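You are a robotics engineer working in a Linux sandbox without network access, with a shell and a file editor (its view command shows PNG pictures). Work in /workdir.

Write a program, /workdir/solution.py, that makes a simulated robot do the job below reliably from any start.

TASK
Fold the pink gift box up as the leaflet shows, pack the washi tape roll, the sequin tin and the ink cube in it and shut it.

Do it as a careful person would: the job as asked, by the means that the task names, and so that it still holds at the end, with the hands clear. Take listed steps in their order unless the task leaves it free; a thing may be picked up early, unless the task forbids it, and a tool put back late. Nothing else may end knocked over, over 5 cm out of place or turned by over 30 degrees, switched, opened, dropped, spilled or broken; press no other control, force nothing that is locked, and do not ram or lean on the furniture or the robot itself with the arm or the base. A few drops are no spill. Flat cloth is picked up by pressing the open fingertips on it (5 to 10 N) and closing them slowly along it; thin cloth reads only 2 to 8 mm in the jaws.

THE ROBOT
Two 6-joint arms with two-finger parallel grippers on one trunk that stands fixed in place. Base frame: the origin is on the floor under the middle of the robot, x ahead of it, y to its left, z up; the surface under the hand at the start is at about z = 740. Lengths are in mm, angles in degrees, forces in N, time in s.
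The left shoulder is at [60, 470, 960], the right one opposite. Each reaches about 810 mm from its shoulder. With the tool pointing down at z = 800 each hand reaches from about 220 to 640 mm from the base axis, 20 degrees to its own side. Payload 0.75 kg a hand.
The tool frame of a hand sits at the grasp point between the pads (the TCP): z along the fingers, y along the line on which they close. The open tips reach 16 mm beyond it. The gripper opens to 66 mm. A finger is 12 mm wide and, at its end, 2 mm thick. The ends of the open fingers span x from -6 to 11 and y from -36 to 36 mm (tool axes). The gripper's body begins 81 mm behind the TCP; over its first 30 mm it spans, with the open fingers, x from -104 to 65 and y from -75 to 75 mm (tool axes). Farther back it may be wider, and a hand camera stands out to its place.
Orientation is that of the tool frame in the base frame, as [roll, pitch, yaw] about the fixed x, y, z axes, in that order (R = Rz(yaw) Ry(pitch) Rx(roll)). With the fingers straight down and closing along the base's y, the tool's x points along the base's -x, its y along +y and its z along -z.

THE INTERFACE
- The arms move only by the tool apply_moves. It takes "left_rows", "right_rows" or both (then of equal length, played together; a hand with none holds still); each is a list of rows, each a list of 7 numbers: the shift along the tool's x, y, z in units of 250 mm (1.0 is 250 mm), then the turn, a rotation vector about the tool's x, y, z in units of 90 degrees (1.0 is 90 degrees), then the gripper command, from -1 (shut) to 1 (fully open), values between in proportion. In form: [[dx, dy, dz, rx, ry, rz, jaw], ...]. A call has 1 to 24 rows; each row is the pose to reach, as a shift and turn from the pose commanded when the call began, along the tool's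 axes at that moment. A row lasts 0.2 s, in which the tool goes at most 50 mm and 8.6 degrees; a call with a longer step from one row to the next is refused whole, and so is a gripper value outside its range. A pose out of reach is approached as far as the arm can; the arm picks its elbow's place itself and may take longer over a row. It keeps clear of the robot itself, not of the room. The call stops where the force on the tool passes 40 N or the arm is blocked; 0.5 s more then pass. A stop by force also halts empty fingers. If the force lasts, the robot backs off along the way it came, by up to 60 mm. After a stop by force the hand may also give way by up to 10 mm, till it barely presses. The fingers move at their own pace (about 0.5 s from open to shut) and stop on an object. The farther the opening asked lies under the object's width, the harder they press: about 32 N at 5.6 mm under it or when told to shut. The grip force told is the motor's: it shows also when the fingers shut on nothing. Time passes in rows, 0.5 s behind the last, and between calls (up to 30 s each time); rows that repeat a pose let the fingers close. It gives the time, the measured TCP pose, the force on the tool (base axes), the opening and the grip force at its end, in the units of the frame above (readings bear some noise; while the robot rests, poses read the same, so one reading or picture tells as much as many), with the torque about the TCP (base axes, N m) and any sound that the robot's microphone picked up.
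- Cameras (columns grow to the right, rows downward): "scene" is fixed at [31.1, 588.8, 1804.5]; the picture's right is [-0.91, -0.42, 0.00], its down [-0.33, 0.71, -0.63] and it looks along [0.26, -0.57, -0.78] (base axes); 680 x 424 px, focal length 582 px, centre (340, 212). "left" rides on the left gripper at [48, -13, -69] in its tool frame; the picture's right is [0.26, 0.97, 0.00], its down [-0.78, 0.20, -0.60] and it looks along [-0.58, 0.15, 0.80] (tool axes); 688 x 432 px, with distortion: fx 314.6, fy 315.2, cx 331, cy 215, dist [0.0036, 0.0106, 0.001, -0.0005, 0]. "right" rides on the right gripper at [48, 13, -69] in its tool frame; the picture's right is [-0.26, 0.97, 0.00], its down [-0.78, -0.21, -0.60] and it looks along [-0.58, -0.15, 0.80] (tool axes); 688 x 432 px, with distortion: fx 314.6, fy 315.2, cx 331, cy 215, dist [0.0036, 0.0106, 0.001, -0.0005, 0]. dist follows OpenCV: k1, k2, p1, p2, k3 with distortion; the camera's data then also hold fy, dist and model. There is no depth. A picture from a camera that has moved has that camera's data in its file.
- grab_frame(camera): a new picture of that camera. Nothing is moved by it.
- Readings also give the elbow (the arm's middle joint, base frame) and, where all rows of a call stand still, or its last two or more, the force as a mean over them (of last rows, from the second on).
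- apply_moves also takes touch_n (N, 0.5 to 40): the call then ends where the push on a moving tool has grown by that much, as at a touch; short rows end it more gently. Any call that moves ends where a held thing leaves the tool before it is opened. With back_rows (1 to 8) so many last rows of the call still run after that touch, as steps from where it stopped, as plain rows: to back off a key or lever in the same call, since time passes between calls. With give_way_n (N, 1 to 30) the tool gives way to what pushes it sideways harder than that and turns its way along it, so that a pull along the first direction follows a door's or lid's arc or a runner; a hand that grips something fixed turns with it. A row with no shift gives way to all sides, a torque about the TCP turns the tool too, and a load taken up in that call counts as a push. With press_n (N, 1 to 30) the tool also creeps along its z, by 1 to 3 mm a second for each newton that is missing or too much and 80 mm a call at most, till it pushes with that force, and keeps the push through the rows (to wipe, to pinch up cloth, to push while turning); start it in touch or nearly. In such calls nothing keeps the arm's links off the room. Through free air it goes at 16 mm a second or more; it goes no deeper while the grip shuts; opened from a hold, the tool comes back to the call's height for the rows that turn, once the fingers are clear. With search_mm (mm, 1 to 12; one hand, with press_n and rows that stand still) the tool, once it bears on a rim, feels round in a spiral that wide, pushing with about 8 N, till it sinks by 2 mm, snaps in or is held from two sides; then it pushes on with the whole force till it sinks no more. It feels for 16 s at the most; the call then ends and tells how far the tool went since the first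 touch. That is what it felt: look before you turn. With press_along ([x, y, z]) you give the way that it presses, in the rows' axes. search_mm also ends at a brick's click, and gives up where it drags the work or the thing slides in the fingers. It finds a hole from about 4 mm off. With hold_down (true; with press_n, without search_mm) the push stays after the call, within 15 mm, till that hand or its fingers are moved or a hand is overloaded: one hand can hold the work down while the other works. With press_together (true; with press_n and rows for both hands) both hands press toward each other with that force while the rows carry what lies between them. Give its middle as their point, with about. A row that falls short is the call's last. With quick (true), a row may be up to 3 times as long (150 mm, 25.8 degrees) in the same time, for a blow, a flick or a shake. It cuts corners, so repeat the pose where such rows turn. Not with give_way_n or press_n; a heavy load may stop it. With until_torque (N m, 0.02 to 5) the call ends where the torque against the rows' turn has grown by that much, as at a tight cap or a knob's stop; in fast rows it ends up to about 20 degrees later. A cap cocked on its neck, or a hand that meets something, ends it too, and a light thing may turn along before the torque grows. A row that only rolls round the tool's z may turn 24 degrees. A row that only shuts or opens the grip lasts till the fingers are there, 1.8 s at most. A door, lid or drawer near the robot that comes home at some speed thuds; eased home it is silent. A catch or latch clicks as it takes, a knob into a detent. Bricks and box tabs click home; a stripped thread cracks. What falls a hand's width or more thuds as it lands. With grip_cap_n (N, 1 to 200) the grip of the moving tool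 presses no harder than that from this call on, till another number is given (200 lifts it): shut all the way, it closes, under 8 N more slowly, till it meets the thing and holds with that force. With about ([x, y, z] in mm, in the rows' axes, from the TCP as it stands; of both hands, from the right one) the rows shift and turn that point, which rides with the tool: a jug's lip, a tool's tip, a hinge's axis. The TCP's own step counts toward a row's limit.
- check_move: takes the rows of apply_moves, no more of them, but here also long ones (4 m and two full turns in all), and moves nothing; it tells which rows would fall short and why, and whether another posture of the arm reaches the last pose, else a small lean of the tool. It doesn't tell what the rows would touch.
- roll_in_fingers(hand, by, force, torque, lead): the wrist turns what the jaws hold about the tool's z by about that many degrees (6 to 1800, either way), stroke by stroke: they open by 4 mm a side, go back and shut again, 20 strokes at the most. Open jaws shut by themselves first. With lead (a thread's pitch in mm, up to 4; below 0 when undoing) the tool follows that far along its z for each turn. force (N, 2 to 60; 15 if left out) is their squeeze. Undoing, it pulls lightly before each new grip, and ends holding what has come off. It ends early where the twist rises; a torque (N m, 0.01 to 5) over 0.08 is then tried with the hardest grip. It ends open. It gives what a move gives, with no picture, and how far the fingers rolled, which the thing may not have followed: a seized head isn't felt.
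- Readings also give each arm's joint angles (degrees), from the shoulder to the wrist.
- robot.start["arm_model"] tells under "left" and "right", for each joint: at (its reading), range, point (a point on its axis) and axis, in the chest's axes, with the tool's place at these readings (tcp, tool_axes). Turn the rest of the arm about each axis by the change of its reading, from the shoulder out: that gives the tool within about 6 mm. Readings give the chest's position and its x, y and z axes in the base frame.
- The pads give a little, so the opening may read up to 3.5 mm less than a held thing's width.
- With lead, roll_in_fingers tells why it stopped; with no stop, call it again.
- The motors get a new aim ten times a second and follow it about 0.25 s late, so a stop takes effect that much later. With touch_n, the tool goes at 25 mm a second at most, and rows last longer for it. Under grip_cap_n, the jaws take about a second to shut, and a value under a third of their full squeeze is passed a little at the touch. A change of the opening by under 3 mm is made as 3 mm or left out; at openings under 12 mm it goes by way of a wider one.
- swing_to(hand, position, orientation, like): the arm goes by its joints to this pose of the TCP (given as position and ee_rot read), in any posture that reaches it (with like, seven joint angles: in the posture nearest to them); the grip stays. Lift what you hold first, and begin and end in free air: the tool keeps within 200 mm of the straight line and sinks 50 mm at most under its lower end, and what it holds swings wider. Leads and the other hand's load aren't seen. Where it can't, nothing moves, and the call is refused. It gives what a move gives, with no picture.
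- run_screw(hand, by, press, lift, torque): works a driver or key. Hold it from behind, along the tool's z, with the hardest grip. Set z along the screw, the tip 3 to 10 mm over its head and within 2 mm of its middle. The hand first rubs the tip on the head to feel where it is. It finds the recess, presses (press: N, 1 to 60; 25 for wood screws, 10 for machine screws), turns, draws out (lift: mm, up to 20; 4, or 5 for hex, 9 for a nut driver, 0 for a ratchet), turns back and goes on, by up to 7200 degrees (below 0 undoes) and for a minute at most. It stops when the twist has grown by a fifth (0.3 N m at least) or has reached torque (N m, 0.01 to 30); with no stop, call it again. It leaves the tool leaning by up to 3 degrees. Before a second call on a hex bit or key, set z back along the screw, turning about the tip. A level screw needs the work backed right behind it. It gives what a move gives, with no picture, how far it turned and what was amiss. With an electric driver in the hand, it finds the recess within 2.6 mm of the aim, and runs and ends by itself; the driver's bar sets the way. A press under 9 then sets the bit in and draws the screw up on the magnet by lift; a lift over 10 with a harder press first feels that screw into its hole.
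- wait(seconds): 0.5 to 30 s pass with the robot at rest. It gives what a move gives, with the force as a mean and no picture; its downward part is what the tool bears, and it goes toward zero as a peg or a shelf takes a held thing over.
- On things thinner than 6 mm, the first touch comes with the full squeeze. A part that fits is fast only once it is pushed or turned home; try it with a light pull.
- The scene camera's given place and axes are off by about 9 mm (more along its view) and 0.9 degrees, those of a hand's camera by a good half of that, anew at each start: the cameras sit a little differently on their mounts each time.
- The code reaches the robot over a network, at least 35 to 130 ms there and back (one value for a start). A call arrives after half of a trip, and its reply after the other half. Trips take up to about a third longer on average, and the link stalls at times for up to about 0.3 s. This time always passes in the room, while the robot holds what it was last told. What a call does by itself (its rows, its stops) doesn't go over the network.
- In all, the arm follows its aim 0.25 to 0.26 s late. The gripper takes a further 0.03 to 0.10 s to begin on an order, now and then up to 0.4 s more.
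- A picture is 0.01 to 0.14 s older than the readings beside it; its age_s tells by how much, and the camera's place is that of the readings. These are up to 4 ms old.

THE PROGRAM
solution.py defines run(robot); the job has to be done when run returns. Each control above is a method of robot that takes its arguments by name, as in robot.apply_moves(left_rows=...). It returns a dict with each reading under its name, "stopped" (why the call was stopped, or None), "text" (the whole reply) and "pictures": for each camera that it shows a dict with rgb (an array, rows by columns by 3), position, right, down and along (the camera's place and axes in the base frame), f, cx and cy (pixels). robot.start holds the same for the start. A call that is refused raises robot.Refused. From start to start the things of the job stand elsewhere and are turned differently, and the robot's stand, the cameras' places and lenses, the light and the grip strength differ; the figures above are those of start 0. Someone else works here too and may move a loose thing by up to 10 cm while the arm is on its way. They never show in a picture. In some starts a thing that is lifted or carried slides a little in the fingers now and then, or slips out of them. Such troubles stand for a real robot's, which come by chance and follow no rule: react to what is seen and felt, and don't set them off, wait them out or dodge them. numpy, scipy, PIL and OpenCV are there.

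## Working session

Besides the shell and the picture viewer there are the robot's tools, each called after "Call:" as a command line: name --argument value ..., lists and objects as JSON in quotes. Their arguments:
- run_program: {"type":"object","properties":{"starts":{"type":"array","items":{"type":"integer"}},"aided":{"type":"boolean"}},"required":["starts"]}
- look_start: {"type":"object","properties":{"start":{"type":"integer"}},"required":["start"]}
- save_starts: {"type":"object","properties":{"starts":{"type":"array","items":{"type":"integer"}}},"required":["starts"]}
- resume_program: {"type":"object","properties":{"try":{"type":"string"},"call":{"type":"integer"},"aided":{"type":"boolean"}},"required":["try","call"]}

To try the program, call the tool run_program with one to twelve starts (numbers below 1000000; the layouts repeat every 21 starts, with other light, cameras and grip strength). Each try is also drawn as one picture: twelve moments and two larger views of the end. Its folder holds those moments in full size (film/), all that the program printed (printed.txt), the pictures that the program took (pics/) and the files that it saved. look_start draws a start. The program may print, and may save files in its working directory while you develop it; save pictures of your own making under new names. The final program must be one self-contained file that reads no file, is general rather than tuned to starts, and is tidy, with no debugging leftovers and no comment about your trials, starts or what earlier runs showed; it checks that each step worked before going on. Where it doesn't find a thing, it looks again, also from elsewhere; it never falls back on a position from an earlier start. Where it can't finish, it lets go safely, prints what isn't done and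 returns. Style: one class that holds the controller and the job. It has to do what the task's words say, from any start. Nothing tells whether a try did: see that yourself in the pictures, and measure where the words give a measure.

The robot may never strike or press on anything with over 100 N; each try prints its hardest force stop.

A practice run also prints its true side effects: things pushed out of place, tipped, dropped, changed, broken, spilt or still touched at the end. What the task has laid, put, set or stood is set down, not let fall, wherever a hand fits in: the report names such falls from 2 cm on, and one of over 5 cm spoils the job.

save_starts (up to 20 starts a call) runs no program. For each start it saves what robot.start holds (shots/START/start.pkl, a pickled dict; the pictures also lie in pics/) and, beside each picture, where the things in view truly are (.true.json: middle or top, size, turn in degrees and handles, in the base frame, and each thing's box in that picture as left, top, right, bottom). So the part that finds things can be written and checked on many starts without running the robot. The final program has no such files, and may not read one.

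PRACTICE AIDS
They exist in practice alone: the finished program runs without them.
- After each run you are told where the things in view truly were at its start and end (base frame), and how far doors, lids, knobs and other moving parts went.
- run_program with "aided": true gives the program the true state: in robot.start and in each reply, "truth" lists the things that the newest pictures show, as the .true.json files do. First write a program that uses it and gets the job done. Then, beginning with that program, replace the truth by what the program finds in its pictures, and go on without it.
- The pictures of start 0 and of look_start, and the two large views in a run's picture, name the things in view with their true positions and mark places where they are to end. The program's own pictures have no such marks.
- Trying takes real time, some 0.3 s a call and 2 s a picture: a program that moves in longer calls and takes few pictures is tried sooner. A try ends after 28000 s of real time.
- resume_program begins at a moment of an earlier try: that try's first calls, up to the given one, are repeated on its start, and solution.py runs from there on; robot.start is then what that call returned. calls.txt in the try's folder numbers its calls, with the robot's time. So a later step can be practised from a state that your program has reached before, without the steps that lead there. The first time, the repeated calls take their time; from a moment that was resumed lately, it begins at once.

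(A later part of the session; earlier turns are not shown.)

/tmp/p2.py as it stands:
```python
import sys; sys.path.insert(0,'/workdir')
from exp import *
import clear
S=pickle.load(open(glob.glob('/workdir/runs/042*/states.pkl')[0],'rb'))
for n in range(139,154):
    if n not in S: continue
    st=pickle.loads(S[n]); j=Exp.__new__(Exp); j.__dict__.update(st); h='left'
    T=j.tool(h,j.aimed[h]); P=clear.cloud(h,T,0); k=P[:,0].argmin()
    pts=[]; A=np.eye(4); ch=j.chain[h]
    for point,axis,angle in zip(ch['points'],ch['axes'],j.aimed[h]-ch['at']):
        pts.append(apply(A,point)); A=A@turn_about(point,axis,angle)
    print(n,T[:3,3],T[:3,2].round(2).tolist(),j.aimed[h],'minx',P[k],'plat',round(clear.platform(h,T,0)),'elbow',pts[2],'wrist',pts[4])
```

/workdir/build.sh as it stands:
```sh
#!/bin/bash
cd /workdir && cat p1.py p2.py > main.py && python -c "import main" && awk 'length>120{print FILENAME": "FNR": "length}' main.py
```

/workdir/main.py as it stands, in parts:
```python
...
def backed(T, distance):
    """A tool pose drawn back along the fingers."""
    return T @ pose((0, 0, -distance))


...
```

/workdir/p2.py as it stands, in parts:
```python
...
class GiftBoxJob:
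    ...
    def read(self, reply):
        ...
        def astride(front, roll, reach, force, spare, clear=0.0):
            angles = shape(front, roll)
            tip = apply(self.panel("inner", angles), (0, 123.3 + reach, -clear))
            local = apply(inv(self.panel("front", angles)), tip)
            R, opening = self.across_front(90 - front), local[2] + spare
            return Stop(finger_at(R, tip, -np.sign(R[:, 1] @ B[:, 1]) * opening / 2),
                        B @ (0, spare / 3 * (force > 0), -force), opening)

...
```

```bash
cd /workdir && sed -n 400,800p p2.py
```

```text
                views = [self.box_view(*view, distance) for view in zip(hands, headings)]
                if self.fit(views, creases) or self.fit(views, creases, lost=True):
                    return
            except Failed as failure:
                print(f"Trying to look at the box: {failure}.")
                self.back_off()
            creases = CREASES
        raise Failed("the box was not found again")

    def glance(self, hand):
        """Check the box's place with a hand that is still looking at it; fails if the box was moved."""
        before = self.box
        if not self.fit([self.look(hand)]) or gap(before, self.box)[0] > 12:
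            raise Failed("the box has moved")

    # ------------------------------------------------------------ places on the card

    def panel(self, name, angles=None):
        return self.box @ panel_poses({**self.angles, **(angles or {})})[name]

    def crease(self, name, along, angles=None):
        """A frame on a crease: x along it, y to the panel as it lay flat, z the way it folds."""
        parent, point, axis, _ = PANELS[name]
        return self.panel(parent, angles) @ pose(
            np.r_[point, CARD / 2] + along * np.abs(axis), np.transpose([axis, np.cross(Z, axis), Z]))

    def holding(self, C, angle, reach, slant, back, off=0.0):
        """The tool pose that holds a panel from its edge, the tips so far from the crease."""
        along = np.sign(C[:3, 0] @ back) * X
        R = tool_axes(-Y * cos(slant) - along * sin(slant), Z, along)
        return C @ pose(R=rot(X, angle)) @ finger_at(R, (0, reach + 5 * abs(sin(slant)), off))

    def touching(self, name, angles, R, spot, clear=0.0, sides=(-1, 1)):
        """The tool pose at which the shut fingers, their tips over a spot of a panel, touch its outside."""
        P = self.panel(name, angles)
        finger = finger_points(sides) @ (P[:3, :3].T @ R).T
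        finger += np.r_[spot, 0] - finger[0]
        depth = finger[beyond(name, finger) <= 0, 2].max()
        return finger_at(R, apply(P, np.r_[spot, -depth - clear]))

    def on_floor(self, hand, y, lean, *places):
        """The tool, in the box frame, with its shut fingers on the floor or the flat lid; and a posture above it."""
        return self.choose(
            hand, [finger_at(aim(-SIGN[hand] * 82, lean, SIGN[hand] * roll), (0, y, 3.5)) for roll in (90, -90)],
            lambda T: [backed(self.box @ T, 75)] + [box @ T for box in (self.box, *places)])

    def pin(self, hand, y, push=20):
        """Pin the floor to the table, and let the other hand check that the box is still in place."""
        T, posture = self.on_floor(hand, y, 30)
        T = self.box @ T
        self.approach(hand, posture, 0, backed(T, 8), 2)
        self.move(speed=50, **{hand: [T] + 3 * [Stop(T, -push * Z)] + [Stop(T, -push * Z, firm=(push, push + 3))]})
        self.glance(OTHER[hand])

    def bring(self, place):
        """Drag the box to a place in short pulls, with one hand on its floor and one on its lid."""
        def ways(box):
            return {hand: (box @ T - self.tool(hand))[:3, 3] * (1, 1, 0) for hand, T in holds.items()}

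        def travels():
            return {hand: np.linalg.norm((goal @ T - self.box @ T)[:2, 3]) for hand, T in holds.items()}

        def pressed(hand, T, force):
            return Stop(T, force - push[hand] * Z, firm=(push[hand], push[hand] + 6))

        goal, holds, pull = on_table(*place), {}, dict.fromkeys(HANDS, 4.0)
        for hand, y in (("left", 0), ("right", -190)):
            holds[hand], posture = self.on_floor(hand, y, 20, goal)
            self.swing(hand, posture, 0)
        push = {hand: 9 + 7 * travel / sum(travels().values()) for hand, travel in travels().items()}
        self.move(**{hand: [backed(self.box @ T, 8)] for hand, T in holds.items()})
        self.move(speed=40, rest=2, **{hand: [Stop(self.box @ T, -12 * Z, firm=(14, 18))] for hand, T in holds.items()})
        holds = {hand: pose(apply(inv(self.box), self.tool(hand)[:3, 3]), T[:3, :3]) for hand, T in holds.items()}
        for _ in range(24):
            farthest = max(travels().values())
            if farthest < 4:
                break
            following = blend(self.box, goal, min(12 / farthest, 1))
            wanted, self.aimed = ways(following), dict(self.q)
            self.move(speed=40, **{hand: [pressed(hand, following @ holds[hand], unit(way) * min(
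                pull[hand], 1.2 * np.linalg.norm(way) + 2))] for hand, way in wanted.items()})
            short = ways(following)
            for hand in HANDS:
                pull[hand] = np.clip(pull[hand] + 0.2 * short[hand] @ unit(wanted[hand]), 0, 12)
            span = (following @ (holds["left"] - holds["right"]))[:3, 3]
            yaw = np.degrees(np.cross(span, short["right"] - short["left"])[2] / (span @ span))
            self.box = on_table(*place_of(following) + (0, 0, yaw))
            self.box = shifted(self.box, -sum(ways(self.box).values()) / 2)
        self.aimed = dict(self.q)
        self.move(speed=80, **{hand: [Stop(self.tool(hand), -push[hand] * Z), self.tool(hand),
                                      backed(self.tool(hand), 80)] for hand in HANDS})

    # ------------------------------------------------------------ sides, ears and front wall

    def pinch_up(self, name, tries):
        """Raise a side or the inner wall off the table between a fingertip behind its crease and one on its edge.

        The first pinch only eases the crease, so that the next one takes the edge higher up the finger.
        """
        if name == "rim":
            along, width, behind, lean, back, first, most = 0, 49.5, 5, 0, X, 36, 44
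        else:
            along, width, behind, lean, back, first, most = 35, 45, 7, 20, Y, 20, 54
        start = min(self.angles[name] + (self.angles["inner"] if name == "rim" else 0), 15)
        tilt, squeeze = min(58 - start, most) if name in self.eased else first, (12, 12, 15, 10)[tries % 4]
        C = self.crease(name, along)
        back, heel, wide = C[:3, :3].T @ self.box[:3, :3] @ back, np.array([0, -behind, CARD / 2]), width + behind

        def at(angle, out=0.0, height=0.0):
            span = rot(X, angle) @ (0, width, -CARD / 2) - heel
            slant = np.interp(angle, (30, 56), (lean, min(lean, 6)))
            R = tool_axes(np.cross(unit(span), X) * cos(slant) - np.sign(back[0]) * X * sin(slant), span, back)
            finger = (8 if lean else 3, -np.sign(R[:, 1] @ span) * np.linalg.norm(span) / 2, TIP)
            return C @ placed(R, finger, heel + (0, out, height + width * max(-sin(angle), 0)))

        def pressed(angle, push, out=0.0):
            T, force = at(angle, out), -push * C[:3, 2]
            bearing = heel + np.interp(angle, (-3, 0, 3), (wide, 0.35 * wide, 0)) * Y
            twist = np.cross(apply(C, bearing) - T[:3, 3], force) + np.clip(angle, 0, 20) * 6 * C[:3, 0]
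            return Stop(T, np.r_[force, twist], firm=(push + 6, push + 12) if push > 10 else None)

        self.swing("left", self.posture("left", at(-1, 2, 60), at(0), at(tilt)), wide + 4, at(-1, 2, 7))
        self.settle("left", at(-1, 2, 4), 0.8)
        self.glance("right")
        self.move(speed=25, left=[pressed(-1, 3, 2), pressed(0, 15, 2)])
        self.move(jaw={"left": 0}, rest=2, options={"grip_cap_n": squeeze}, left=[pressed(0, 15, 0.5)])
        C = shifted(C, (self.tool("left") - at(0))[:3, 3] * (1, 1, 0))
        for angles in np.array_split(np.linspace(1.5, tilt, int(tilt / 1.8)), int(tilt / 16)):
            self.move(speed=80, left=[pressed(a, 15, np.interp(a, (0, 30, 55), (0, 1, -2))) for a in angles])
            if self.opening("left") < width - 10:
                self.rock_free(at(0)[:3, :3])
                raise Failed("the edge slipped from the fingers")
        self.wait(4)
        self.eased.add(name)
        rest = max(0.62 * (start + tilt - 11) - start, 0)
        self.angles[name] += rest
        self.move(speed=90, left=[pressed(a, 10) for a in np.linspace(tilt, rest + 4, 4)])
        self.move(speed=90, rest=2, jaw={"left": self.opening("left") + 6}, left=[at(rest, 2, 1)])
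        self.move(speed=90, left=[at(rest, 2, 8), Stop(at(max(rest - 8, 0), 0, 65), jaw=wide + 12)])

    def rock_free(self, upright):
        """Part the left fingers and rock them upright on the card; that frees a tip that has caught in a crease."""
        T = self.tool("left")
        last = finger_at(upright, apply(T, (3, 0, TIP)))
        self.move(speed=60, options=FULL_GRIP, left=[
            Stop(T, -6 * Z), Stop(T, -6 * Z, 14), Stop(last, -8 * Z), last, shifted(last, 35 * Z)])

    def stand_side(self, name, width=45):
        """Take a half-raised side between the fingers and turn it past upright."""
        C, start = self.crease(name, 42), self.angles[name]
        steep = np.clip(start + 25, 68, 90)
        depth = min((width * sin(start) - 3) / sin(steep), width - 21)
        wide = min(depth * np.tan(np.radians(steep - start)) + 22, 60)

        def around(slant, angle, opening, clear=0.0):
            turn = steep - angle
            return Stop(self.holding(C, steep, width * cos(turn) - depth, slant, Y,
                                     opening / 2 - width * sin(turn) - CARD / 2 - clear), jaw=opening)

        def held(slant, angle):
            return self.holding(C, angle, width - depth, slant, Y)

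        def path_for(way):
            return [backed(around(way[0], start, wide, 9).pose, depth + 18), held(way[0], steep), held(*way)]

        (slant, top), posture = self.choose("left", [(s, top) for s in range(-8, 49, 8) for top in (120, 110)],
                                            path_for, lambda way: 3 * abs(way[0] - 8) - 15 * way[1])
        first = around(slant, start, wide, 9)
        self.approach("left", posture, wide, backed(first.pose, depth + 8))
        way = [around(slant, a, depth * np.tan(np.radians(steep - a)) + CARD) for a in np.linspace(start, steep, 4)]
        self.move(speed=50, rest=3, left=[first] + way[:-1] + [way[-1]._replace(jaw=0)])
        self.move(speed=110, rest=12, left=[Stop(held(slant, a), -2 * Z) for a in np.linspace(steep, top, 6)])
        self.angles[name] = 0.6 * (top - 11)
        self.move(speed=110, left=[held(slant, a) for a in np.linspace(top, 76, 5)]
                  + [Stop(held(slant, 76), jaw=30), backed(held(slant, 76), depth + 35)])

    def press_side(self, name, top):
        """Push a standing side in to an angle; from nearly down on the floor it springs back upright.

        One finger pushes; the other hooks the side's edge, so that the first cannot slide to the crease.
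        """
        self.pin("right", -30)
        start, sx = self.angles[name], np.sign(PANELS[name][1][0])

        def at(R, angle, force=0.0, clear=0.0, opening=13):
            outward = R[:, 1] * np.sign(R[:, 1] @ self.box[:3, 0]) * sx
            T = self.touching(name, {name: angle}, R, (sx * 114.5, 35), clear, [np.sign(R[:, 1] @ outward)])
            return Stop(shifted(T, -outward * opening / 2), force * self.panel(name, {name: angle})[:3, 2], opening)

        R, posture = self.choose("left", [self.box[:3, :3] @ aim(-90, 30, roll) for roll in (90, -90)], lambda R: [
            shifted(at(R, start).pose, 45 * Z), at(R, start).pose, at(R, top).pose])
        first = at(R, start, 0, 10, 32)
        self.approach("left", posture, first.jaw, shifted(first.pose, 20 * Z), 2)
        self.move(speed=60, left=[first] + [
            at(R, a, np.interp(a - start, (0, 10, 60), (0, 2, 5)), 0, 13 if a > 100 else 24)
            for a in np.linspace(start, min(top, 135), 8)])
        if top > 135:
            for angle, force in zip(np.r_[np.linspace(135, top, 4)[1:], top, top], range(10, 20 + top - 155, 3)):
                self.move(speed=40, rest=2, left=[at(R, angle, force)])
                if (at(R, top).pose - self.tool("left"))[:3, 3] @ self.panel(name, {name: top})[:3, 2] < 1:
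                    break
            self.wait(5)
            self.angles.update({name: sprung_back(top) - 3, **{e: -30 for e in EARS if PANELS[e][0] == name}})
        else:
            self.settle("left", at(R, top, 0, 0, 24).pose, 1)
        last = at(R, 90, 0, 8, 32)
        self.move(speed=80, left=[at(R, a, 0, 0, 13 if a > 125 else 26) for a in np.linspace(top, 95, 6)]
                  + [last, shifted(last.pose, 45 * Z)])
        self.withdraw("right")

    def fold_ear(self, name, top):
        """Sweep an ear in with one finger and squeeze it towards its wall with the other."""
        sx, sy = np.sign(PANELS[name][3][0])
        hand = "left" if sy > 0 else "right"
        self.pin(OTHER[hand], 15 * sy)
        start, wall = self.angles[name], PANELS[name][0]

        def at(bearing, angle, force=0.0, clear=0.0):
            R = self.box[:3, :3] @ aim(np.degrees(np.arctan2(-sy * sin(bearing), -sx * cos(bearing))), 52)
            side = np.sign(R[:, 1] @ self.box[:3, 0]) * sx
            outward, opening = side * R[:, 1], np.interp(angle, (0, 50), (14, 48))
            spot = sx * 92, sy * np.interp(angle, (-30, 0), (120, 107))
            if angle > 100:
                finger = apply(self.touching(name, {name: angle}, R, spot, 0, [-side]), finger_points([0]))
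                for opening in np.arange(12, 60, 0.25):
                    other = apply(inv(self.panel(wall)), finger + opening * outward)
                    if not ((beyond(wall, other) <= 1.5) & (other[:, 2] > 0)).any():
                        break
                opening += np.interp(angle, (90, 115, 157), (5, 1, -1.5))
            push = force * self.panel(name, {name: angle})[:3, 2]
            push -= np.interp(angle, (105, 125), (0, 1)) * (push @ outward) * outward
            T = self.touching(name, {name: angle}, R, spot, clear, [-side])
            return Stop(shifted(T, outward * opening / 2), push, opening)

        def path_for(bearing):
            first = at(bearing, start, 0, 8).pose
            return [shifted(first, 65 * Z), first] + [at(bearing, a).pose for a in (20, 65, top) if a > start]

        bearing, posture = self.choose(hand, range(80, 121, 10), path_for, lambda bearing: 4 * abs(bearing - 90))
        first = at(bearing, start, 0, 8)
        self.approach(hand, posture, first.jaw, first.pose, 2)
        for part in (np.linspace(start, 50, 8), np.linspace(60, 110, 6), np.linspace(118, top, 5)):
            if part[-1] > start:
                self.move(speed=60, **{hand: [at(bearing, a, 1 + a / 50) for a in part if a >= start]})
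        self.settle(hand, at(bearing, top).pose, 1.5)
        self.wait(5)
        self.angles[name] = sprung_back(top)
        way = [at(bearing, a, f) for a, f in zip(np.linspace(top, 75, 6), np.linspace(3.5, 0, 6))]
        self.move(speed=80, **{hand: way + [shifted(way[-1].pose, 60 * Z)]})
        self.withdraw(OTHER[hand])

    def across_front(self, lean):
        return self.box[:3, :3] @ tool_axes(-Z * cos(lean) - Y * sin(lean), Y * cos(lean) - Z * sin(lean), -X)

    def under_front(self, name, angles, reach, lean, opening, force, clear=0.0):
        """The inner finger against the outside of the front or the inner wall, so far from its crease."""
        R = self.across_front(lean)
        T = self.touching(name, angles, R, (0, PANELS[name][1][1] + reach), clear)
        T = shifted(T, Z * max(0, TABLE_Z + 2 - apply(T, finger_points())[:, 2].min()))
        outward = R[:, 1] * np.sign(R[:, 1] @ self.box[:3, 1])
        return Stop(shifted(T, outward * opening / 2), force * self.panel(name, angles)[:3, 2], opening)

    def raise_front(self):
        """Bend the front wall's own crease, pushing far from it: under the inner wall, or high on the wall itself."""
        self.pin("right", -40, 18)
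        front, roll = self.angles["front"], self.angles["rim"] + self.angles["inner"]
        if front < 12:
            way = [self.under_front("inner", {"front": a, "rim": 0, "inner": roll + min(a / 4, 8)}, 28 + a / 18,
                                    np.interp(a, (30, 86), (52, 35)), 0, 0.5 + a / 45) for a in np.linspace(0, 86, 8)]
        else:
            way = [self.under_front("front", {"front": a}, 38, 52, 0, a / 30) for a in np.linspace(front, 90, 7)]
        outside = shifted(way[0].pose, self.box[:3, :3] @ (0, 26, 2))
        self.approach("left", self.posture("left", shifted(outside, 50 * Z), way[0].pose, way[-1].pose), 0, outside)
        self.move(speed=60, left=way)
        self.wait(4)
        self.angles["front"] = 48
        self.move(speed=90, left=[stop.pose for stop in way[:2:-1]] + [backed(way[3].pose, 60)])
        self.withdraw("right")

    def roll_front(self):
        """Stand the front wall up and roll the inner wall down over the ears.

        The push starts close to the inner wall's crease and wipes away from it, so that the rim bends first.
        """
        self.pin("right", -35, 18)
        front, start, B = self.angles["front"], self.angles["rim"] + self.angles["inner"], self.box[:3, :3]

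        def shape(front, roll):
            roll = max(roll, start)
            rim = np.clip(roll - np.interp(start, (10, 30, 100), (18, 30, 70)), 0, 90)
            return {"front": front, "rim": rim, "inner": roll - rim}

        def pushing(front, roll, *how):
            return self.under_front("inner", shape(front, roll), *how)

        def astride(front, roll, reach, force, spare, clear=0.0):
            angles = shape(front, roll)
            tip = apply(self.panel("inner", angles), (0, 123.3 + reach, -clear))
            local = apply(inv(self.panel("front", angles)), tip)
            R, opening = self.across_front(90 - front), local[2] + spare
            return Stop(finger_at(R, tip, -np.sign(R[:, 1] @ B[:, 1]) * opening / 2),
                        B @ (0, spare / 3 * (force > 0), -force), opening)

        if start > 60:
            outside = astride(front, start, 30, 0, 12, 14)
            rising = [astride(a, start, 30, 0, 0, 4) for a in np.linspace(front, 90, 4)]
        else:
            outside = pushing(front, start, 9, np.interp(front, (45, 90), (50, 36)), 40, 0, 10)
            rising = [pushing(a, start + a / 10 - 4, 9, np.interp(a, (45, 90), (50, 36)), 40, a / 18 - 1.5)
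                      for a in np.linspace(front, 90, 4)]
            rising += [pushing(90, *p) for p in ((start + 35, 12, 30, 42, 8), (85, 17, 18, 46, 8), (105, 24, 6, 50, 6))]
        down = [astride(90, *p) for p in ((122, 30, 4, 6), (138, 29, 4, 2), (152, 28, 3, 0))]
        self.approach("left", self.posture("left", backed(outside.pose, 50), rising[-1].pose, down[-1].pose),
                      outside.jaw, outside.pose)
        for part in [rising[:4]] + [[stop] for stop in rising[4:] + down]:
            self.move(speed=70, free=False, left=part)
        self.load["left"], self.clicks = np.zeros(6), 0
        self.anchor("left")
        self.seat_tabs()

    def on_front(self, y, z):
        return finger_at(self.across_front(0), apply(self.box, (0, y, z)))

    def press_front_home(self):
        """Go astride the standing front wall once more and seat its tabs."""
        self.pin("right", -35, 18)
        self.approach("left", self.posture("left", self.on_front(60, 90), self.on_front(60, 14)), 40,
                      self.on_front(60, 58))
        self.seat_tabs()

    def seat_tabs(self):
        """Squeeze the inner wall against the front wall and push its tabs down into their slots."""
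        at, B, pin = self.on_front, self.box[:3, :3], self.tool("right")
        self.move(speed=50, left=[Stop(at(60, 20), jaw=31), at(60, 14)])
        self.settle("left", at(60, 12), 1.5)
        self.move(speed=50, rest=6, options={"grip_cap_n": 20},
                  left=[Stop(at(62, 12), jaw=26), Stop(at(66, 12), jaw=0)])
        for push in (6, 12, 18):
            if self.opening("left") < 10.5:
                break
            self.move(speed=50, rest=3, left=[Stop(at(67, 12), B @ (0, push, 0))],
                      right=[Stop(pin, B @ (0, -0.7 * push, -22))])
        if self.opening("left") > 13:
            raise Failed("the inner wall did not close")
        self.angles.update(front=90, rim=90, inner=90)
        for push in (22, 30):
            if self.clicks < 2:
                self.move(speed=50, rest=5, left=[Stop(at(68, 12), B @ (0, 3, -push), firm=(push, push + 2))])
        self.move(speed=50, left=[at(68, 9)], right=[Stop(pin, -18 * Z)])
        self.move(speed=80, options=FULL_GRIP, left=[Stop(at(66, 12), jaw=24), at(66, 58)])
        if self.clicks < 2:
            self.move(speed=80, left=[Stop(at(66, 56), jaw=0)])
            self.settle("left", at(66, 54), 1.5)
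            self.move(speed=50, rest=3, left=[at(66, 50), Stop(at(66, 49), -10 * Z, firm=(14, 18))])
        self.move(left=[at(66, 54), at(66, 90)])
        self.withdraw("right")

    # ------------------------------------------------------------ back wall, wings and flap

    def take_front(self):
        """Take the box by its double front wall with the left hand."""
        T = self.box @ finger_at(tool_axes(X * sin(38) - Z * cos(38), Y, -X), (0, 68, 20))
        above = shifted(T, 34 * Z)
        self.approach("left", self.posture("left", shifted(T, 80 * Z), T), 32, above)
        self.move(speed=70, left=[T])
        self.settle("left", T, 1.5)
        self.shut_on("left", T)
        if not 4 < self.opening("left") < 14:
            raise Failed("the front wall was missed")
        self.handle = inv(self.box) @ self.tool("left")

    def let_go_of_front(self):
        T = self.box @ self.handle
        self.handle = None
        self.move(speed=90, left=[T, Stop(T, jaw=26), shifted(T, 70 * Z)])

    def slide_to(self, place):
        """Slide the box by its front wall to a place and hold it down there."""
        if self.handle is None:
            self.take_front()
        goal = on_table(*place)
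        self.move(speed=60, left=[blend(self.box, goal, u) @ self.handle for u in np.linspace(0, 1, 5)])
        self.box = goal
        self.settle("left", goal @ self.handle, 1.5)
        self.move(left=[Stop(goal @ self.handle, -12 * Z)])
        if self.opening("left") < 4:
            raise Failed("the front wall slipped from the fingers")

    def raise_back(self):
        """Tip the box till its lid can be taken, set it down again and lift the back wall upright."""
        goal, shares = on_table(410, 0, 0), np.linspace(0, 1, 16)

        def tipped(angle):
            return self.box @ turn_about(np.array([0, 73, 0.0]), X, -angle)

        def held(slant, box, back, lid, flap, out=0.0):
            C = self.crease("flap", -10, {"back": back, "lid": lid})
            return backed(box @ inv(self.box) @ self.holding(C, flap, 13, slant, -X), out)

        slant, posture = self.choose("right", range(0, 41, 10), lambda s: [
            held(s, tipped(15), -3, 0, 17, 60), held(s, tipped(15), -3, 0, 17), held(s, goal, 91, 22, -13)])
```

```bash
cd /workdir && sed -n 800,1200p p2.py
```

```text
            held(s, tipped(15), -3, 0, 17, 60), held(s, tipped(15), -3, 0, 17), held(s, goal, 91, 22, -13)])
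        first = held(slant, tipped(15), -3, 0, 17)
        self.move(speed=60, left=[tipped(15 * u) @ self.handle for u in shares[::5]])
        self.approach("right", posture, 50, first, 2)
        self.shut_on("right", first, 3)
        self.move(left=[tipped(15 - 15 * u) @ self.handle for u in shares],
                  right=[held(slant, tipped(15 - 15 * u), 28 * u - 3, 10 * u, 17 - 14 * u) for u in shares])
        places = [blend(self.box, goal, u) for u in shares]
        self.move(left=[Stop(box @ self.handle, -4 * Z) for box in places],
                  right=[held(slant, box, 25 + 45 * u, 10 + 4 * u, 3 - 8 * u) for box, u in zip(places, shares)])
        self.box = goal
        self.angles.update(back=44, lid=8)
        self.slide_to(place_of(goal))
        self.move(speed=110, right=[held(slant, goal, 70 + 21 * u, 14 + 8 * u, -5 - 8 * u) for u in shares[::5]])
        self.wait(5)
        self.move(speed=110, right=[held(slant, goal, 91 - 43 * u, 22 - 16 * u, 13 * u - 13) for u in shares[::3]]
                  + [Stop(held(slant, goal, 48, 6, 0), jaw=40), held(slant, goal, 48, 6, 0, 55)])

    def turn_leaf(self, name, along, reach, back, slants, top, give=0):
        """Take a wing or the flap of the raised lid and turn it in, while the lid's creases give way so far."""
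        start, rest = self.angles[name], sprung_back(top)

        def held(slant, angle, out=0.0):
            share = np.clip((angle - rest) / (top - rest), 0, 1)
            C = self.crease(name, along, {crease: self.angles[crease] - give * share for crease in LID})
            return backed(self.holding(C, angle, reach, slant, back), out)

        slant, posture = self.choose("right", slants, lambda s: [held(s, start, 55)] + [
            held(s, a) for a in np.linspace(start, top, 6)])
        self.approach("right", posture, 30, held(slant, start))
        self.shut_on("right", held(slant, start), 3)
        for part in np.array_split(np.linspace(start, top, 16), 2):
            self.move(speed=110, right=[held(slant, a) for a in part])
        self.wait(5)
        self.angles[name] = rest
        self.move(speed=110, right=[held(slant, a) for a in np.linspace(top, rest, 6)]
                  + [Stop(held(slant, rest), jaw=22), held(slant, rest, 60)])

    def overbend_wing(self, name, top, width=37):
        """Hold a standing wing between its edge and its crease and turn it so far that it springs back upright."""
        C, start, rest = self.crease(name, -205), self.angles[name], sprung_back(top)

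        def held(angle, out=0.0):
            return backed(self.holding(C, angle - 95, -11, 68, -Y, width / 2 - 1), out)

        self.approach("right", self.posture("right", held(start, 55), held(start), held(top)), width + 22, held(start))
        self.move(rest=5, options={"grip_cap_n": 14}, right=[Stop(held(start), jaw=0)])
        for part in np.array_split(np.linspace(start, top, 12), 3):
            if self.opening("right") < width - 12:
                raise Failed("the wing slipped from the fingers")
            self.move(speed=90, right=[held(a) for a in part])
        self.wait(5)
        self.angles[name] = rest
        self.move(speed=90, right=[held(a) for a in np.linspace(top, rest, 5)])
        self.move(right=[Stop(held(rest), jaw=width + 22), held(rest, 55)], jaw={"right": width})

    # ------------------------------------------------------------ packing

    def in_box(self, place):
        return apply(inv(self.box), np.r_[place[:2], TABLE_Z])[:2]

    def spot_thing(self, view, name):
        """Where a picture shows a thing standing: its place, and whether that is in the box."""
        for level in (CARD, 0.0):
            place = find_thing(view, self.camera(view), THINGS[name], level)
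            if place is not None and (np.abs(self.in_box(place)) < (78, 68)).all() == (level > 0):
                return place, level > 0
        return None, False

    def search(self, name):
        """Look over the table and into the box for a thing: its place, whether it is inside, and the picture."""
        for x, y, heading, distance in ((430, -320, 85, 330), (330, -320, 85, 280), (570, -310, 30, 280),
                                        (300, -190, 70, 350), (540, -170, 45, 350), (430, -440, -50, 350),
                                        (*self.box[:2, 3], 60, 300), (540, 40, 55, 350), (300, 40, 75, 350)):
            view = self.look_at("right", np.array([x, y, TABLE_Z + 10]), heading, 12, distance)
            place, inside = self.spot_thing(view, name)
            if place is not None:
                return place, inside, view
        raise Failed(f"the {name} was not found")

    def crowding(self, view, place, heading):
        """The share of the open fingers' landing places that a picture shows to be taken."""
        spots = [(x, side * y, 10) for x in (-8, 0, 8) for y in (30, 37, 44) for side in (-1, 1)]
        pixels = project(view, apply(inv(self.camera(view)) @ on_table(*place[:2], heading), spots))
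        return np.mean((sample(view["saturation"], pixels) > 0.25) * (sample(view["shown"], pixels) > 0.5))

    def free_spot(self, name):
        """The thing's own spot on the floor, or the nearest one that leaves room for it and the fingers."""
        thing = THINGS[name]
        spots = np.array([thing.spot] + [(x, y) for x in range(-34, 35, 4) for y in range(-24, 33, 4)], float)
        room = np.full(len(spots), 4.0)
        for other, there in self.packed.items():
            for x, radius in ((0, thing.width / 2), (thing.width / 2 + 8, 8), (-thing.width / 2 - 8, 8)):
                apart = np.linalg.norm(spots + (x, 0) - there, axis=1) - radius - THINGS[other].width / 2
                room = np.minimum(room, apart)
        return spots[np.argmax(room - 0.01 * np.linalg.norm(spots - thing.spot, axis=1))]

    def room_from_card(self, T, opening):
        """How far the right hand at a pose is from the card, its fingertips left aside."""
        spheres = np.delete(hand_spheres("right", opening), (0, 6), 0)
        middles = apply(inv(self.box) @ T, spheres[:, :3])
        return (card_distance(panel_poses(self.angles), middles) - spheres[:, 3]).min()

    def set_down(self, name, T):
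        """Carry the held thing to a pose of the tool, lower it till it stands and let it go."""
        self.swing("right", self.posture("right", shifted(T, 60 * Z), T), 0)
        self.settle("right", shifted(T, 55 * Z), 1.5)
        if not self.holds(name):
            raise Failed(f"the {name} slipped from the fingers")
        self.move(speed=50, right=[shifted(T, 4 * Z), Stop(shifted(T, -Z), -3 * Z)])
        self.carrying, wide = False, min(self.opening("right") + 11, 66)
        self.move(speed=70, right=[Stop(T, jaw=wide - 8), Stop(T, jaw=wide), T, shifted(T, 70 * Z)])

    def holds(self, name):
        return abs(self.opening("right") + 2 - THINGS[name].width) < 7

    def pack(self, name):
        """Take a thing from where it stands and set it down on its spot on the box's floor."""
        thing, spot = THINGS[name], self.free_spot(name)
        wide = min(thing.width + 20, 66)
        self.park("left")
        place, inside, view = self.search(name)
        if inside and self.tries[f"pack the {name}"] > 2:
            self.packed[name] = self.in_box(place)
            return

        def grasp(heading, lean):
            return finger_at(aim(heading, lean), apply(on_table(*place[:2], heading), (2, 0, 6 + CARD * inside)))

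        def laid(lean):
            return self.box @ finger_at(aim(90, lean), np.r_[spot, CARD + 6] + 2 * Y)

        def path_for(way):
            T, L = grasp(*way), laid(way[1])
            return [backed(T, 55), T, shifted(T, 150 * Z), shifted(L, 120 * Z), L]

        def penalty(way):
            towards_leaflet = max(place[0] + 38 * abs(sin(way[0])) - 595, 0)
            room = min(self.room_from_card(shifted(grasp(*way), lift * Z), wide) for lift in (0, 45))
            return (12 * way[1] + 2 * abs(way[0] - natural) + 20 * towards_leaflet + 50 * max(8 - room, 0)
                    + 1500 * self.crowding(view, place, way[0]) * (not inside))

        natural = np.degrees(np.arctan2(place[1] + 470, place[0] - 60)) + 15
        turns = (place[2] - natural) % 90 - np.array([0, 90]) if thing.square else np.arange(-60, 61, 20)
        (heading, lean), posture = self.choose(
            "right", [(natural + turn, lean) for turn in turns for lean in (12, 20, 28, 36)], path_for, penalty)
        self.swing("right", posture, 66)
        near, inside = self.spot_thing(self.look("right"), name)
        if near is None or np.linalg.norm((near - place)[:2]) > 20:
            raise Failed(f"the {name} has moved")
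        heading += (near[2] - place[2] + 45) % 90 - 45 if thing.square else 0
        place = near
        T = grasp(heading, lean)
        self.move(right=[Stop(shifted(T, 26 * Z), jaw=wide)])
        self.settle("right", shifted(T, 26 * Z), 1.5)
        self.move(speed=60, right=[T])
        self.settle("right", T, 1.5)
        self.shut_on("right", T)
        if not self.holds(name):
            raise Failed(f"the {name} was missed")
        self.carrying = True
        try:
            self.move(right=[shifted(T, 45 * Z)])
            self.set_down(name, laid(lean))
        except Failed:
            if self.carrying and self.holds(name):
                self.set_down(name, T)
            raise
        self.take_stock()

    def take_stock(self):
        """Look into the box for the things that stand in it."""
        view = self.look_at("right", apply(self.box, (0, 0, 10)), place_of(self.box)[2] + 70, 0, 250)
        for name in THINGS:
            place, inside = self.spot_thing(view, name)
            if inside:
                self.packed[name] = self.in_box(place)

    # ------------------------------------------------------------ shutting

    def at_rim(self, y, z):
        return self.box @ finger_at(aim(-90, 45), (0, y, z))

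    def pushing_lid(self, back, lid, clear=0.0):
        """The tool pose at which the shut fingers touch the lid's outside."""
        lean = np.interp(back + lid, (60, 120, 180), (55, 48, 40))
        reach = np.interp(back + lid, (60, 120, 150), (115, 95, 78))
        return self.touching("lid", {"back": back, "lid": lid}, self.box[:3, :3] @ aim(85, lean, 90),
                             (0, -116.6 - reach), clear)

    def astride_lid(self, lid, flap):
        """The tool pose with one finger on the lid and one on the outside of its flap."""
        angles = {"back": 90, "lid": lid, "flap": flap}
        P = self.panel("lid", angles)
        lower = apply(inv(P) @ self.panel("flap", angles), (0, -275.8, 0))
        span = np.array([0, np.sqrt(42 ** 2 - lower[2] ** 2), -lower[2]])
        return P @ finger_at(tool_axes(np.cross(X, span), span, -X), lower + span / 2)

    def pressing_lid(self, lid):
        R = self.box[:3, :3] @ aim(-90, 8, -90)
        return finger_at(R, apply(self.panel("lid", {"back": 90, "lid": lid}), (0, -214, 0)),
                         -30 * np.sign(R[:, 1] @ self.box[:3, 1]))

    def behind_back(self, clear):
        return self.box @ finger_at(aim(90, 45), (0, -77 - clear, 33))

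    def shut_lid(self):
        """Swing the lid over, bend its flap in above the rim and press the lid home."""
        back, lid, flap, inward = self.angles["back"], self.angles["lid"], self.angles["flap"], -self.box[:3, 1]
        rim, astride, behind = self.at_rim, self.astride_lid, self.behind_back
        self.approach("left", self.posture("left", rim(65, 110), rim(61, 52)), 0, rim(65, 58), 1)
        self.move(speed=40, left=[rim(65, 52), Stop(rim(65, 52), -12 * Z)])
        way = [self.pushing_lid(b, a) for b, a in ((back, lid), (60, 12), (78, 17), (90, 36), (90, 48), (90, 58))
               if b + a >= back + lid]
        first = self.pushing_lid(back, lid, 22)
        self.swing("right", self.posture("right", shifted(first, 30 * inward + 80 * Z), first, *way), 0,
                   shifted(first, 30 * inward), first)
        for T in way:
            self.move(speed=60, right=[T])
        self.angles.update(back=90, lid=58)
        self.move(speed=60, left=[rim(65, 52), rim(70, 60), rim(110, 90)])
        self.approach("left", self.posture("left", backed(astride(58, flap), 40), astride(78, 105)), 42,
                      backed(astride(58, flap), 10))
        self.move(speed=50, left=[astride(58, flap), Stop(astride(66, flap), -Z)])
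        self.angles.update(lid=66)
        self.move(right=[self.pushing_lid(90, 58, 20)])
        self.approach("right", self.posture("right", shifted(behind(25), 30 * Z), behind(0)), 60, behind(10))
        self.move(speed=40, right=[behind(0)])
        self.settle("right", behind(0), 1.5)
        self.move(speed=30, rest=2, left=[astride(68, 85), Stop(astride(70, 105), 2 * inward)])
        self.settle("left", astride(70, 105), 1.5)
        self.move(speed=30, rest=2, left=[Stop(astride(78, 102), 2 * inward - 2 * Z)])
        self.move(speed=50, left=[Stop(self.pressing_lid(78), -2 * Z, 60)])
        self.move(speed=40, rest=3, left=[Stop(self.pressing_lid(90), -5 * Z)], right=[behind(0), behind(4)])
        self.wait(5)
        self.move(speed=60, left=[self.pressing_lid(90), shifted(self.pressing_lid(90), 90 * Z)], right=[behind(50)])
        self.angles.update(back=88, lid=90, flap=88)

    def press_lid_home(self):
        """Press the lid, with its flap tucked in, down level with the rim."""
        def at(z):
            return self.box @ finger_at(aim(-90, 20, 90), (0, 35, z))

        above = at(58 + 107 * sin(max(180 - self.angles["back"] - self.angles["lid"], 0)))
        self.approach("left", self.posture("left", backed(above, 40), at(46)), 0, above)
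        self.move(speed=30, rest=2, left=[at(52), Stop(at(47), -3 * Z)])
        self.settle("left", at(46.5), 1)
        self.wait(4)
        self.move(speed=50, left=[at(50), at(110)])
        self.angles.update(back=88, lid=92)

    # ------------------------------------------------------------ the order of the work

    def is_at(self, place, *within):
        return (np.abs(place_of(self.box) - place) < within).all()

    def wall_steps(self):
        """The unfinished steps up to the locked front wall, as (title, creases it may move, action)."""
        def at(span, title, *step):
            move, (x, y, yaw) = f"move the box to {title}", place_of(self.box)
            there = span[0] < x < span[1] and abs(y - 48) < 15 and abs(yaw - 5) < 5
            if there or self.tries[move] > self.tries[title] + 1:
                return title, *step
            return move, (), lambda: self.bring((np.clip(x, span[0] + 14, span[1] - 14), 48, 5))

        a, spans = self.angles, {"near": FOR_NEAR, "far": FOR_FAR}
        if not any(a[ear] > 45 for ear in EARS):
            for side in SIDES:
                title = f"lift the {side}"
                if a[side] < 17:
                    yield at(FOR_BOTH, title, [side], lambda: self.pinch_up(side, self.tries[title]))
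            for side in reversed(SIDES):
                title, span = f"square the {side}", spans[side.split()[0]]
                if a[side] < 48:
                    yield at(span, f"stand the {side} up", [side], lambda: self.stand_side(side))
                if a[side] < 88.5 - self.tries[title]:
                    yield at(span, title, [side] + [ear for ear in EARS if PANELS[ear][0] == side],
                             lambda: self.press_side(side, min(155 + 3 * self.tries[title], 164)))
        if a["front"] < 60:
            for ear in EARS:
                title = f"fold the {ear} in"
                if a[ear] < 86 - 2 * self.tries[title] and a["front"] < 10:
                    yield at(spans[ear.split()[0]], title, [ear],
                             lambda: self.fold_ear(ear, min(157 + 3 * self.tries[title], 163)))
            title = "lift the inner wall"
            if a["front"] < 10 and a["rim"] + a["inner"] < 13:
                yield at(FOR_ANY, title, ["rim"], lambda: self.pinch_up("rim", self.tries[title]))
            for side in SIDES:
                title = f"push the {side} upright"
                if a[side] < 88.5 - self.tries[title] and self.tries[title] < 3:
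                    yield at(FOR_ANY, title, [side], lambda: self.press_side(side, 97))
        if a["front"] < 32:
            yield at(FOR_ANY, "raise the front wall", FRONT, self.raise_front)
        if a["front"] < 80 or a["rim"] + a["inner"] < 150:
            yield at(FOR_ANY, "roll the front wall over", FRONT, self.roll_front)
        yield "seat the tabs", FRONT, self.press_front_home

    def lid_steps(self):
        """The unfinished steps from the back wall to the shut lid."""
        def at(place, title, *step):
            if self.handle is None or not self.is_at(place, 10, 10, 4):
                return f"slide the box to {title}", LID, lambda: self.slide_to(place)
            return title, *step

        a = self.angles
        if a["back"] + a["lid"] < 20:
            yield at((415, 60, 0), "raise the back wall", LID, self.raise_back)
        if a["back"] + a["lid"] < 70:
            for wing in WINGS:
                if a[wing] < 55:
                    yield at(FOR_WINGS, f"fold the {wing} in", [wing],
                             lambda: self.turn_leaf(wing, -205, 15, -Y, (55,), 122))
            for wing in WINGS:
                title = f"square the {wing}"
                if a[wing] < 86 - 2 * self.tries[title]:
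                    yield at(FOR_WINGS, title, [wing],
                             lambda: self.overbend_wing(wing, min(158 + 3 * self.tries[title], 164)))
            if a["flap"] < 45:
                yield at(FOR_FLAP, "fold the flap in", [*LID, "flap"],
                         lambda: self.turn_leaf("flap", -10, 14, -X, range(10, 41, 10), 112, 12))
        if a["back"] + a["lid"] < 164:
            if not self.is_at(FOR_PACKING, 15, 15, 7):
                yield "slide the box to pack it", LID, lambda: self.slide_to(FOR_PACKING)
            if self.handle is not None:
                yield "let go of the box", LID, self.let_go_of_front
            for name in THINGS:
                if name not in self.packed:
                    yield f"pack the {name}", (), lambda: self.pack(name)
            yield "shut the lid", [*LID, "flap"], self.shut_lid
        if not self.tries["press the lid home"] or a["back"] + a["lid"] < 178 - self.tries["press the lid home"]:
            yield "press the lid home", LID, self.press_lid_home

    def next_step(self):
        a = self.angles
        standing = a["front"] > 78 and a["rim"] + a["inner"] > 140
        self.locked |= standing and (self.clicks >= 2 or self.tries["seat the tabs"] >= 3)
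        return next(self.lid_steps() if self.locked else self.wall_steps(), None)

    def take(self, title, creases, action):
        """Do one step, then look at what came of it."""
        try:
            action()
        except Failed as failure:
            print(f"Trying to {title}: {failure}.")
            self.back_off()
        self.tries[title] += 1
        self.observe(creases)

    def work(self):
        title = "find the box"
        try:
            if self.box is None:
                self.survey()
                self.observe()
            while step := self.next_step():
                title = step[0]
                if self.tries[title] >= 9:
                    raise Failed("it did not work in nine tries")
                self.take(*step)
            print("The box is folded, packed and shut.")
        except Failed as failure:
            print(f"Not done: {title}, and the steps after it ({failure}).")
            self.back_off()
        for hand in HANDS:
            try:
                self.park(hand)
            except Failed as failure:
                print(f"The {hand} hand could not be parked ({failure}).")


def run(robot):
    GiftBoxJob(robot).work()
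```

```bash
cd /workdir && python - <<'E'
s=open('p2.py').read()
old="backed(astride(58, flap), 10))"
assert s.count(old)==1
s=s.replace(old,"backed(astride(58, flap), 20))")
open('p2.py','w').write(s)
E
./build.sh; cp main.py solution.py; cp main.py main_088.py; cp p1.py p1_088.py; cp p2.py p2_088.py; timeout 500 python dry2.py 3 1 2>&1 | tail -5
```

```text
! fold the flap in | turn_leaf:1467 r [('cam/near wing', 0)]
! fold the flap in | turn_leaf:1470 r [('cam/near wing', 0)]
The box is folded, packed and shut.
dry ok 1089 s 414 calls
```

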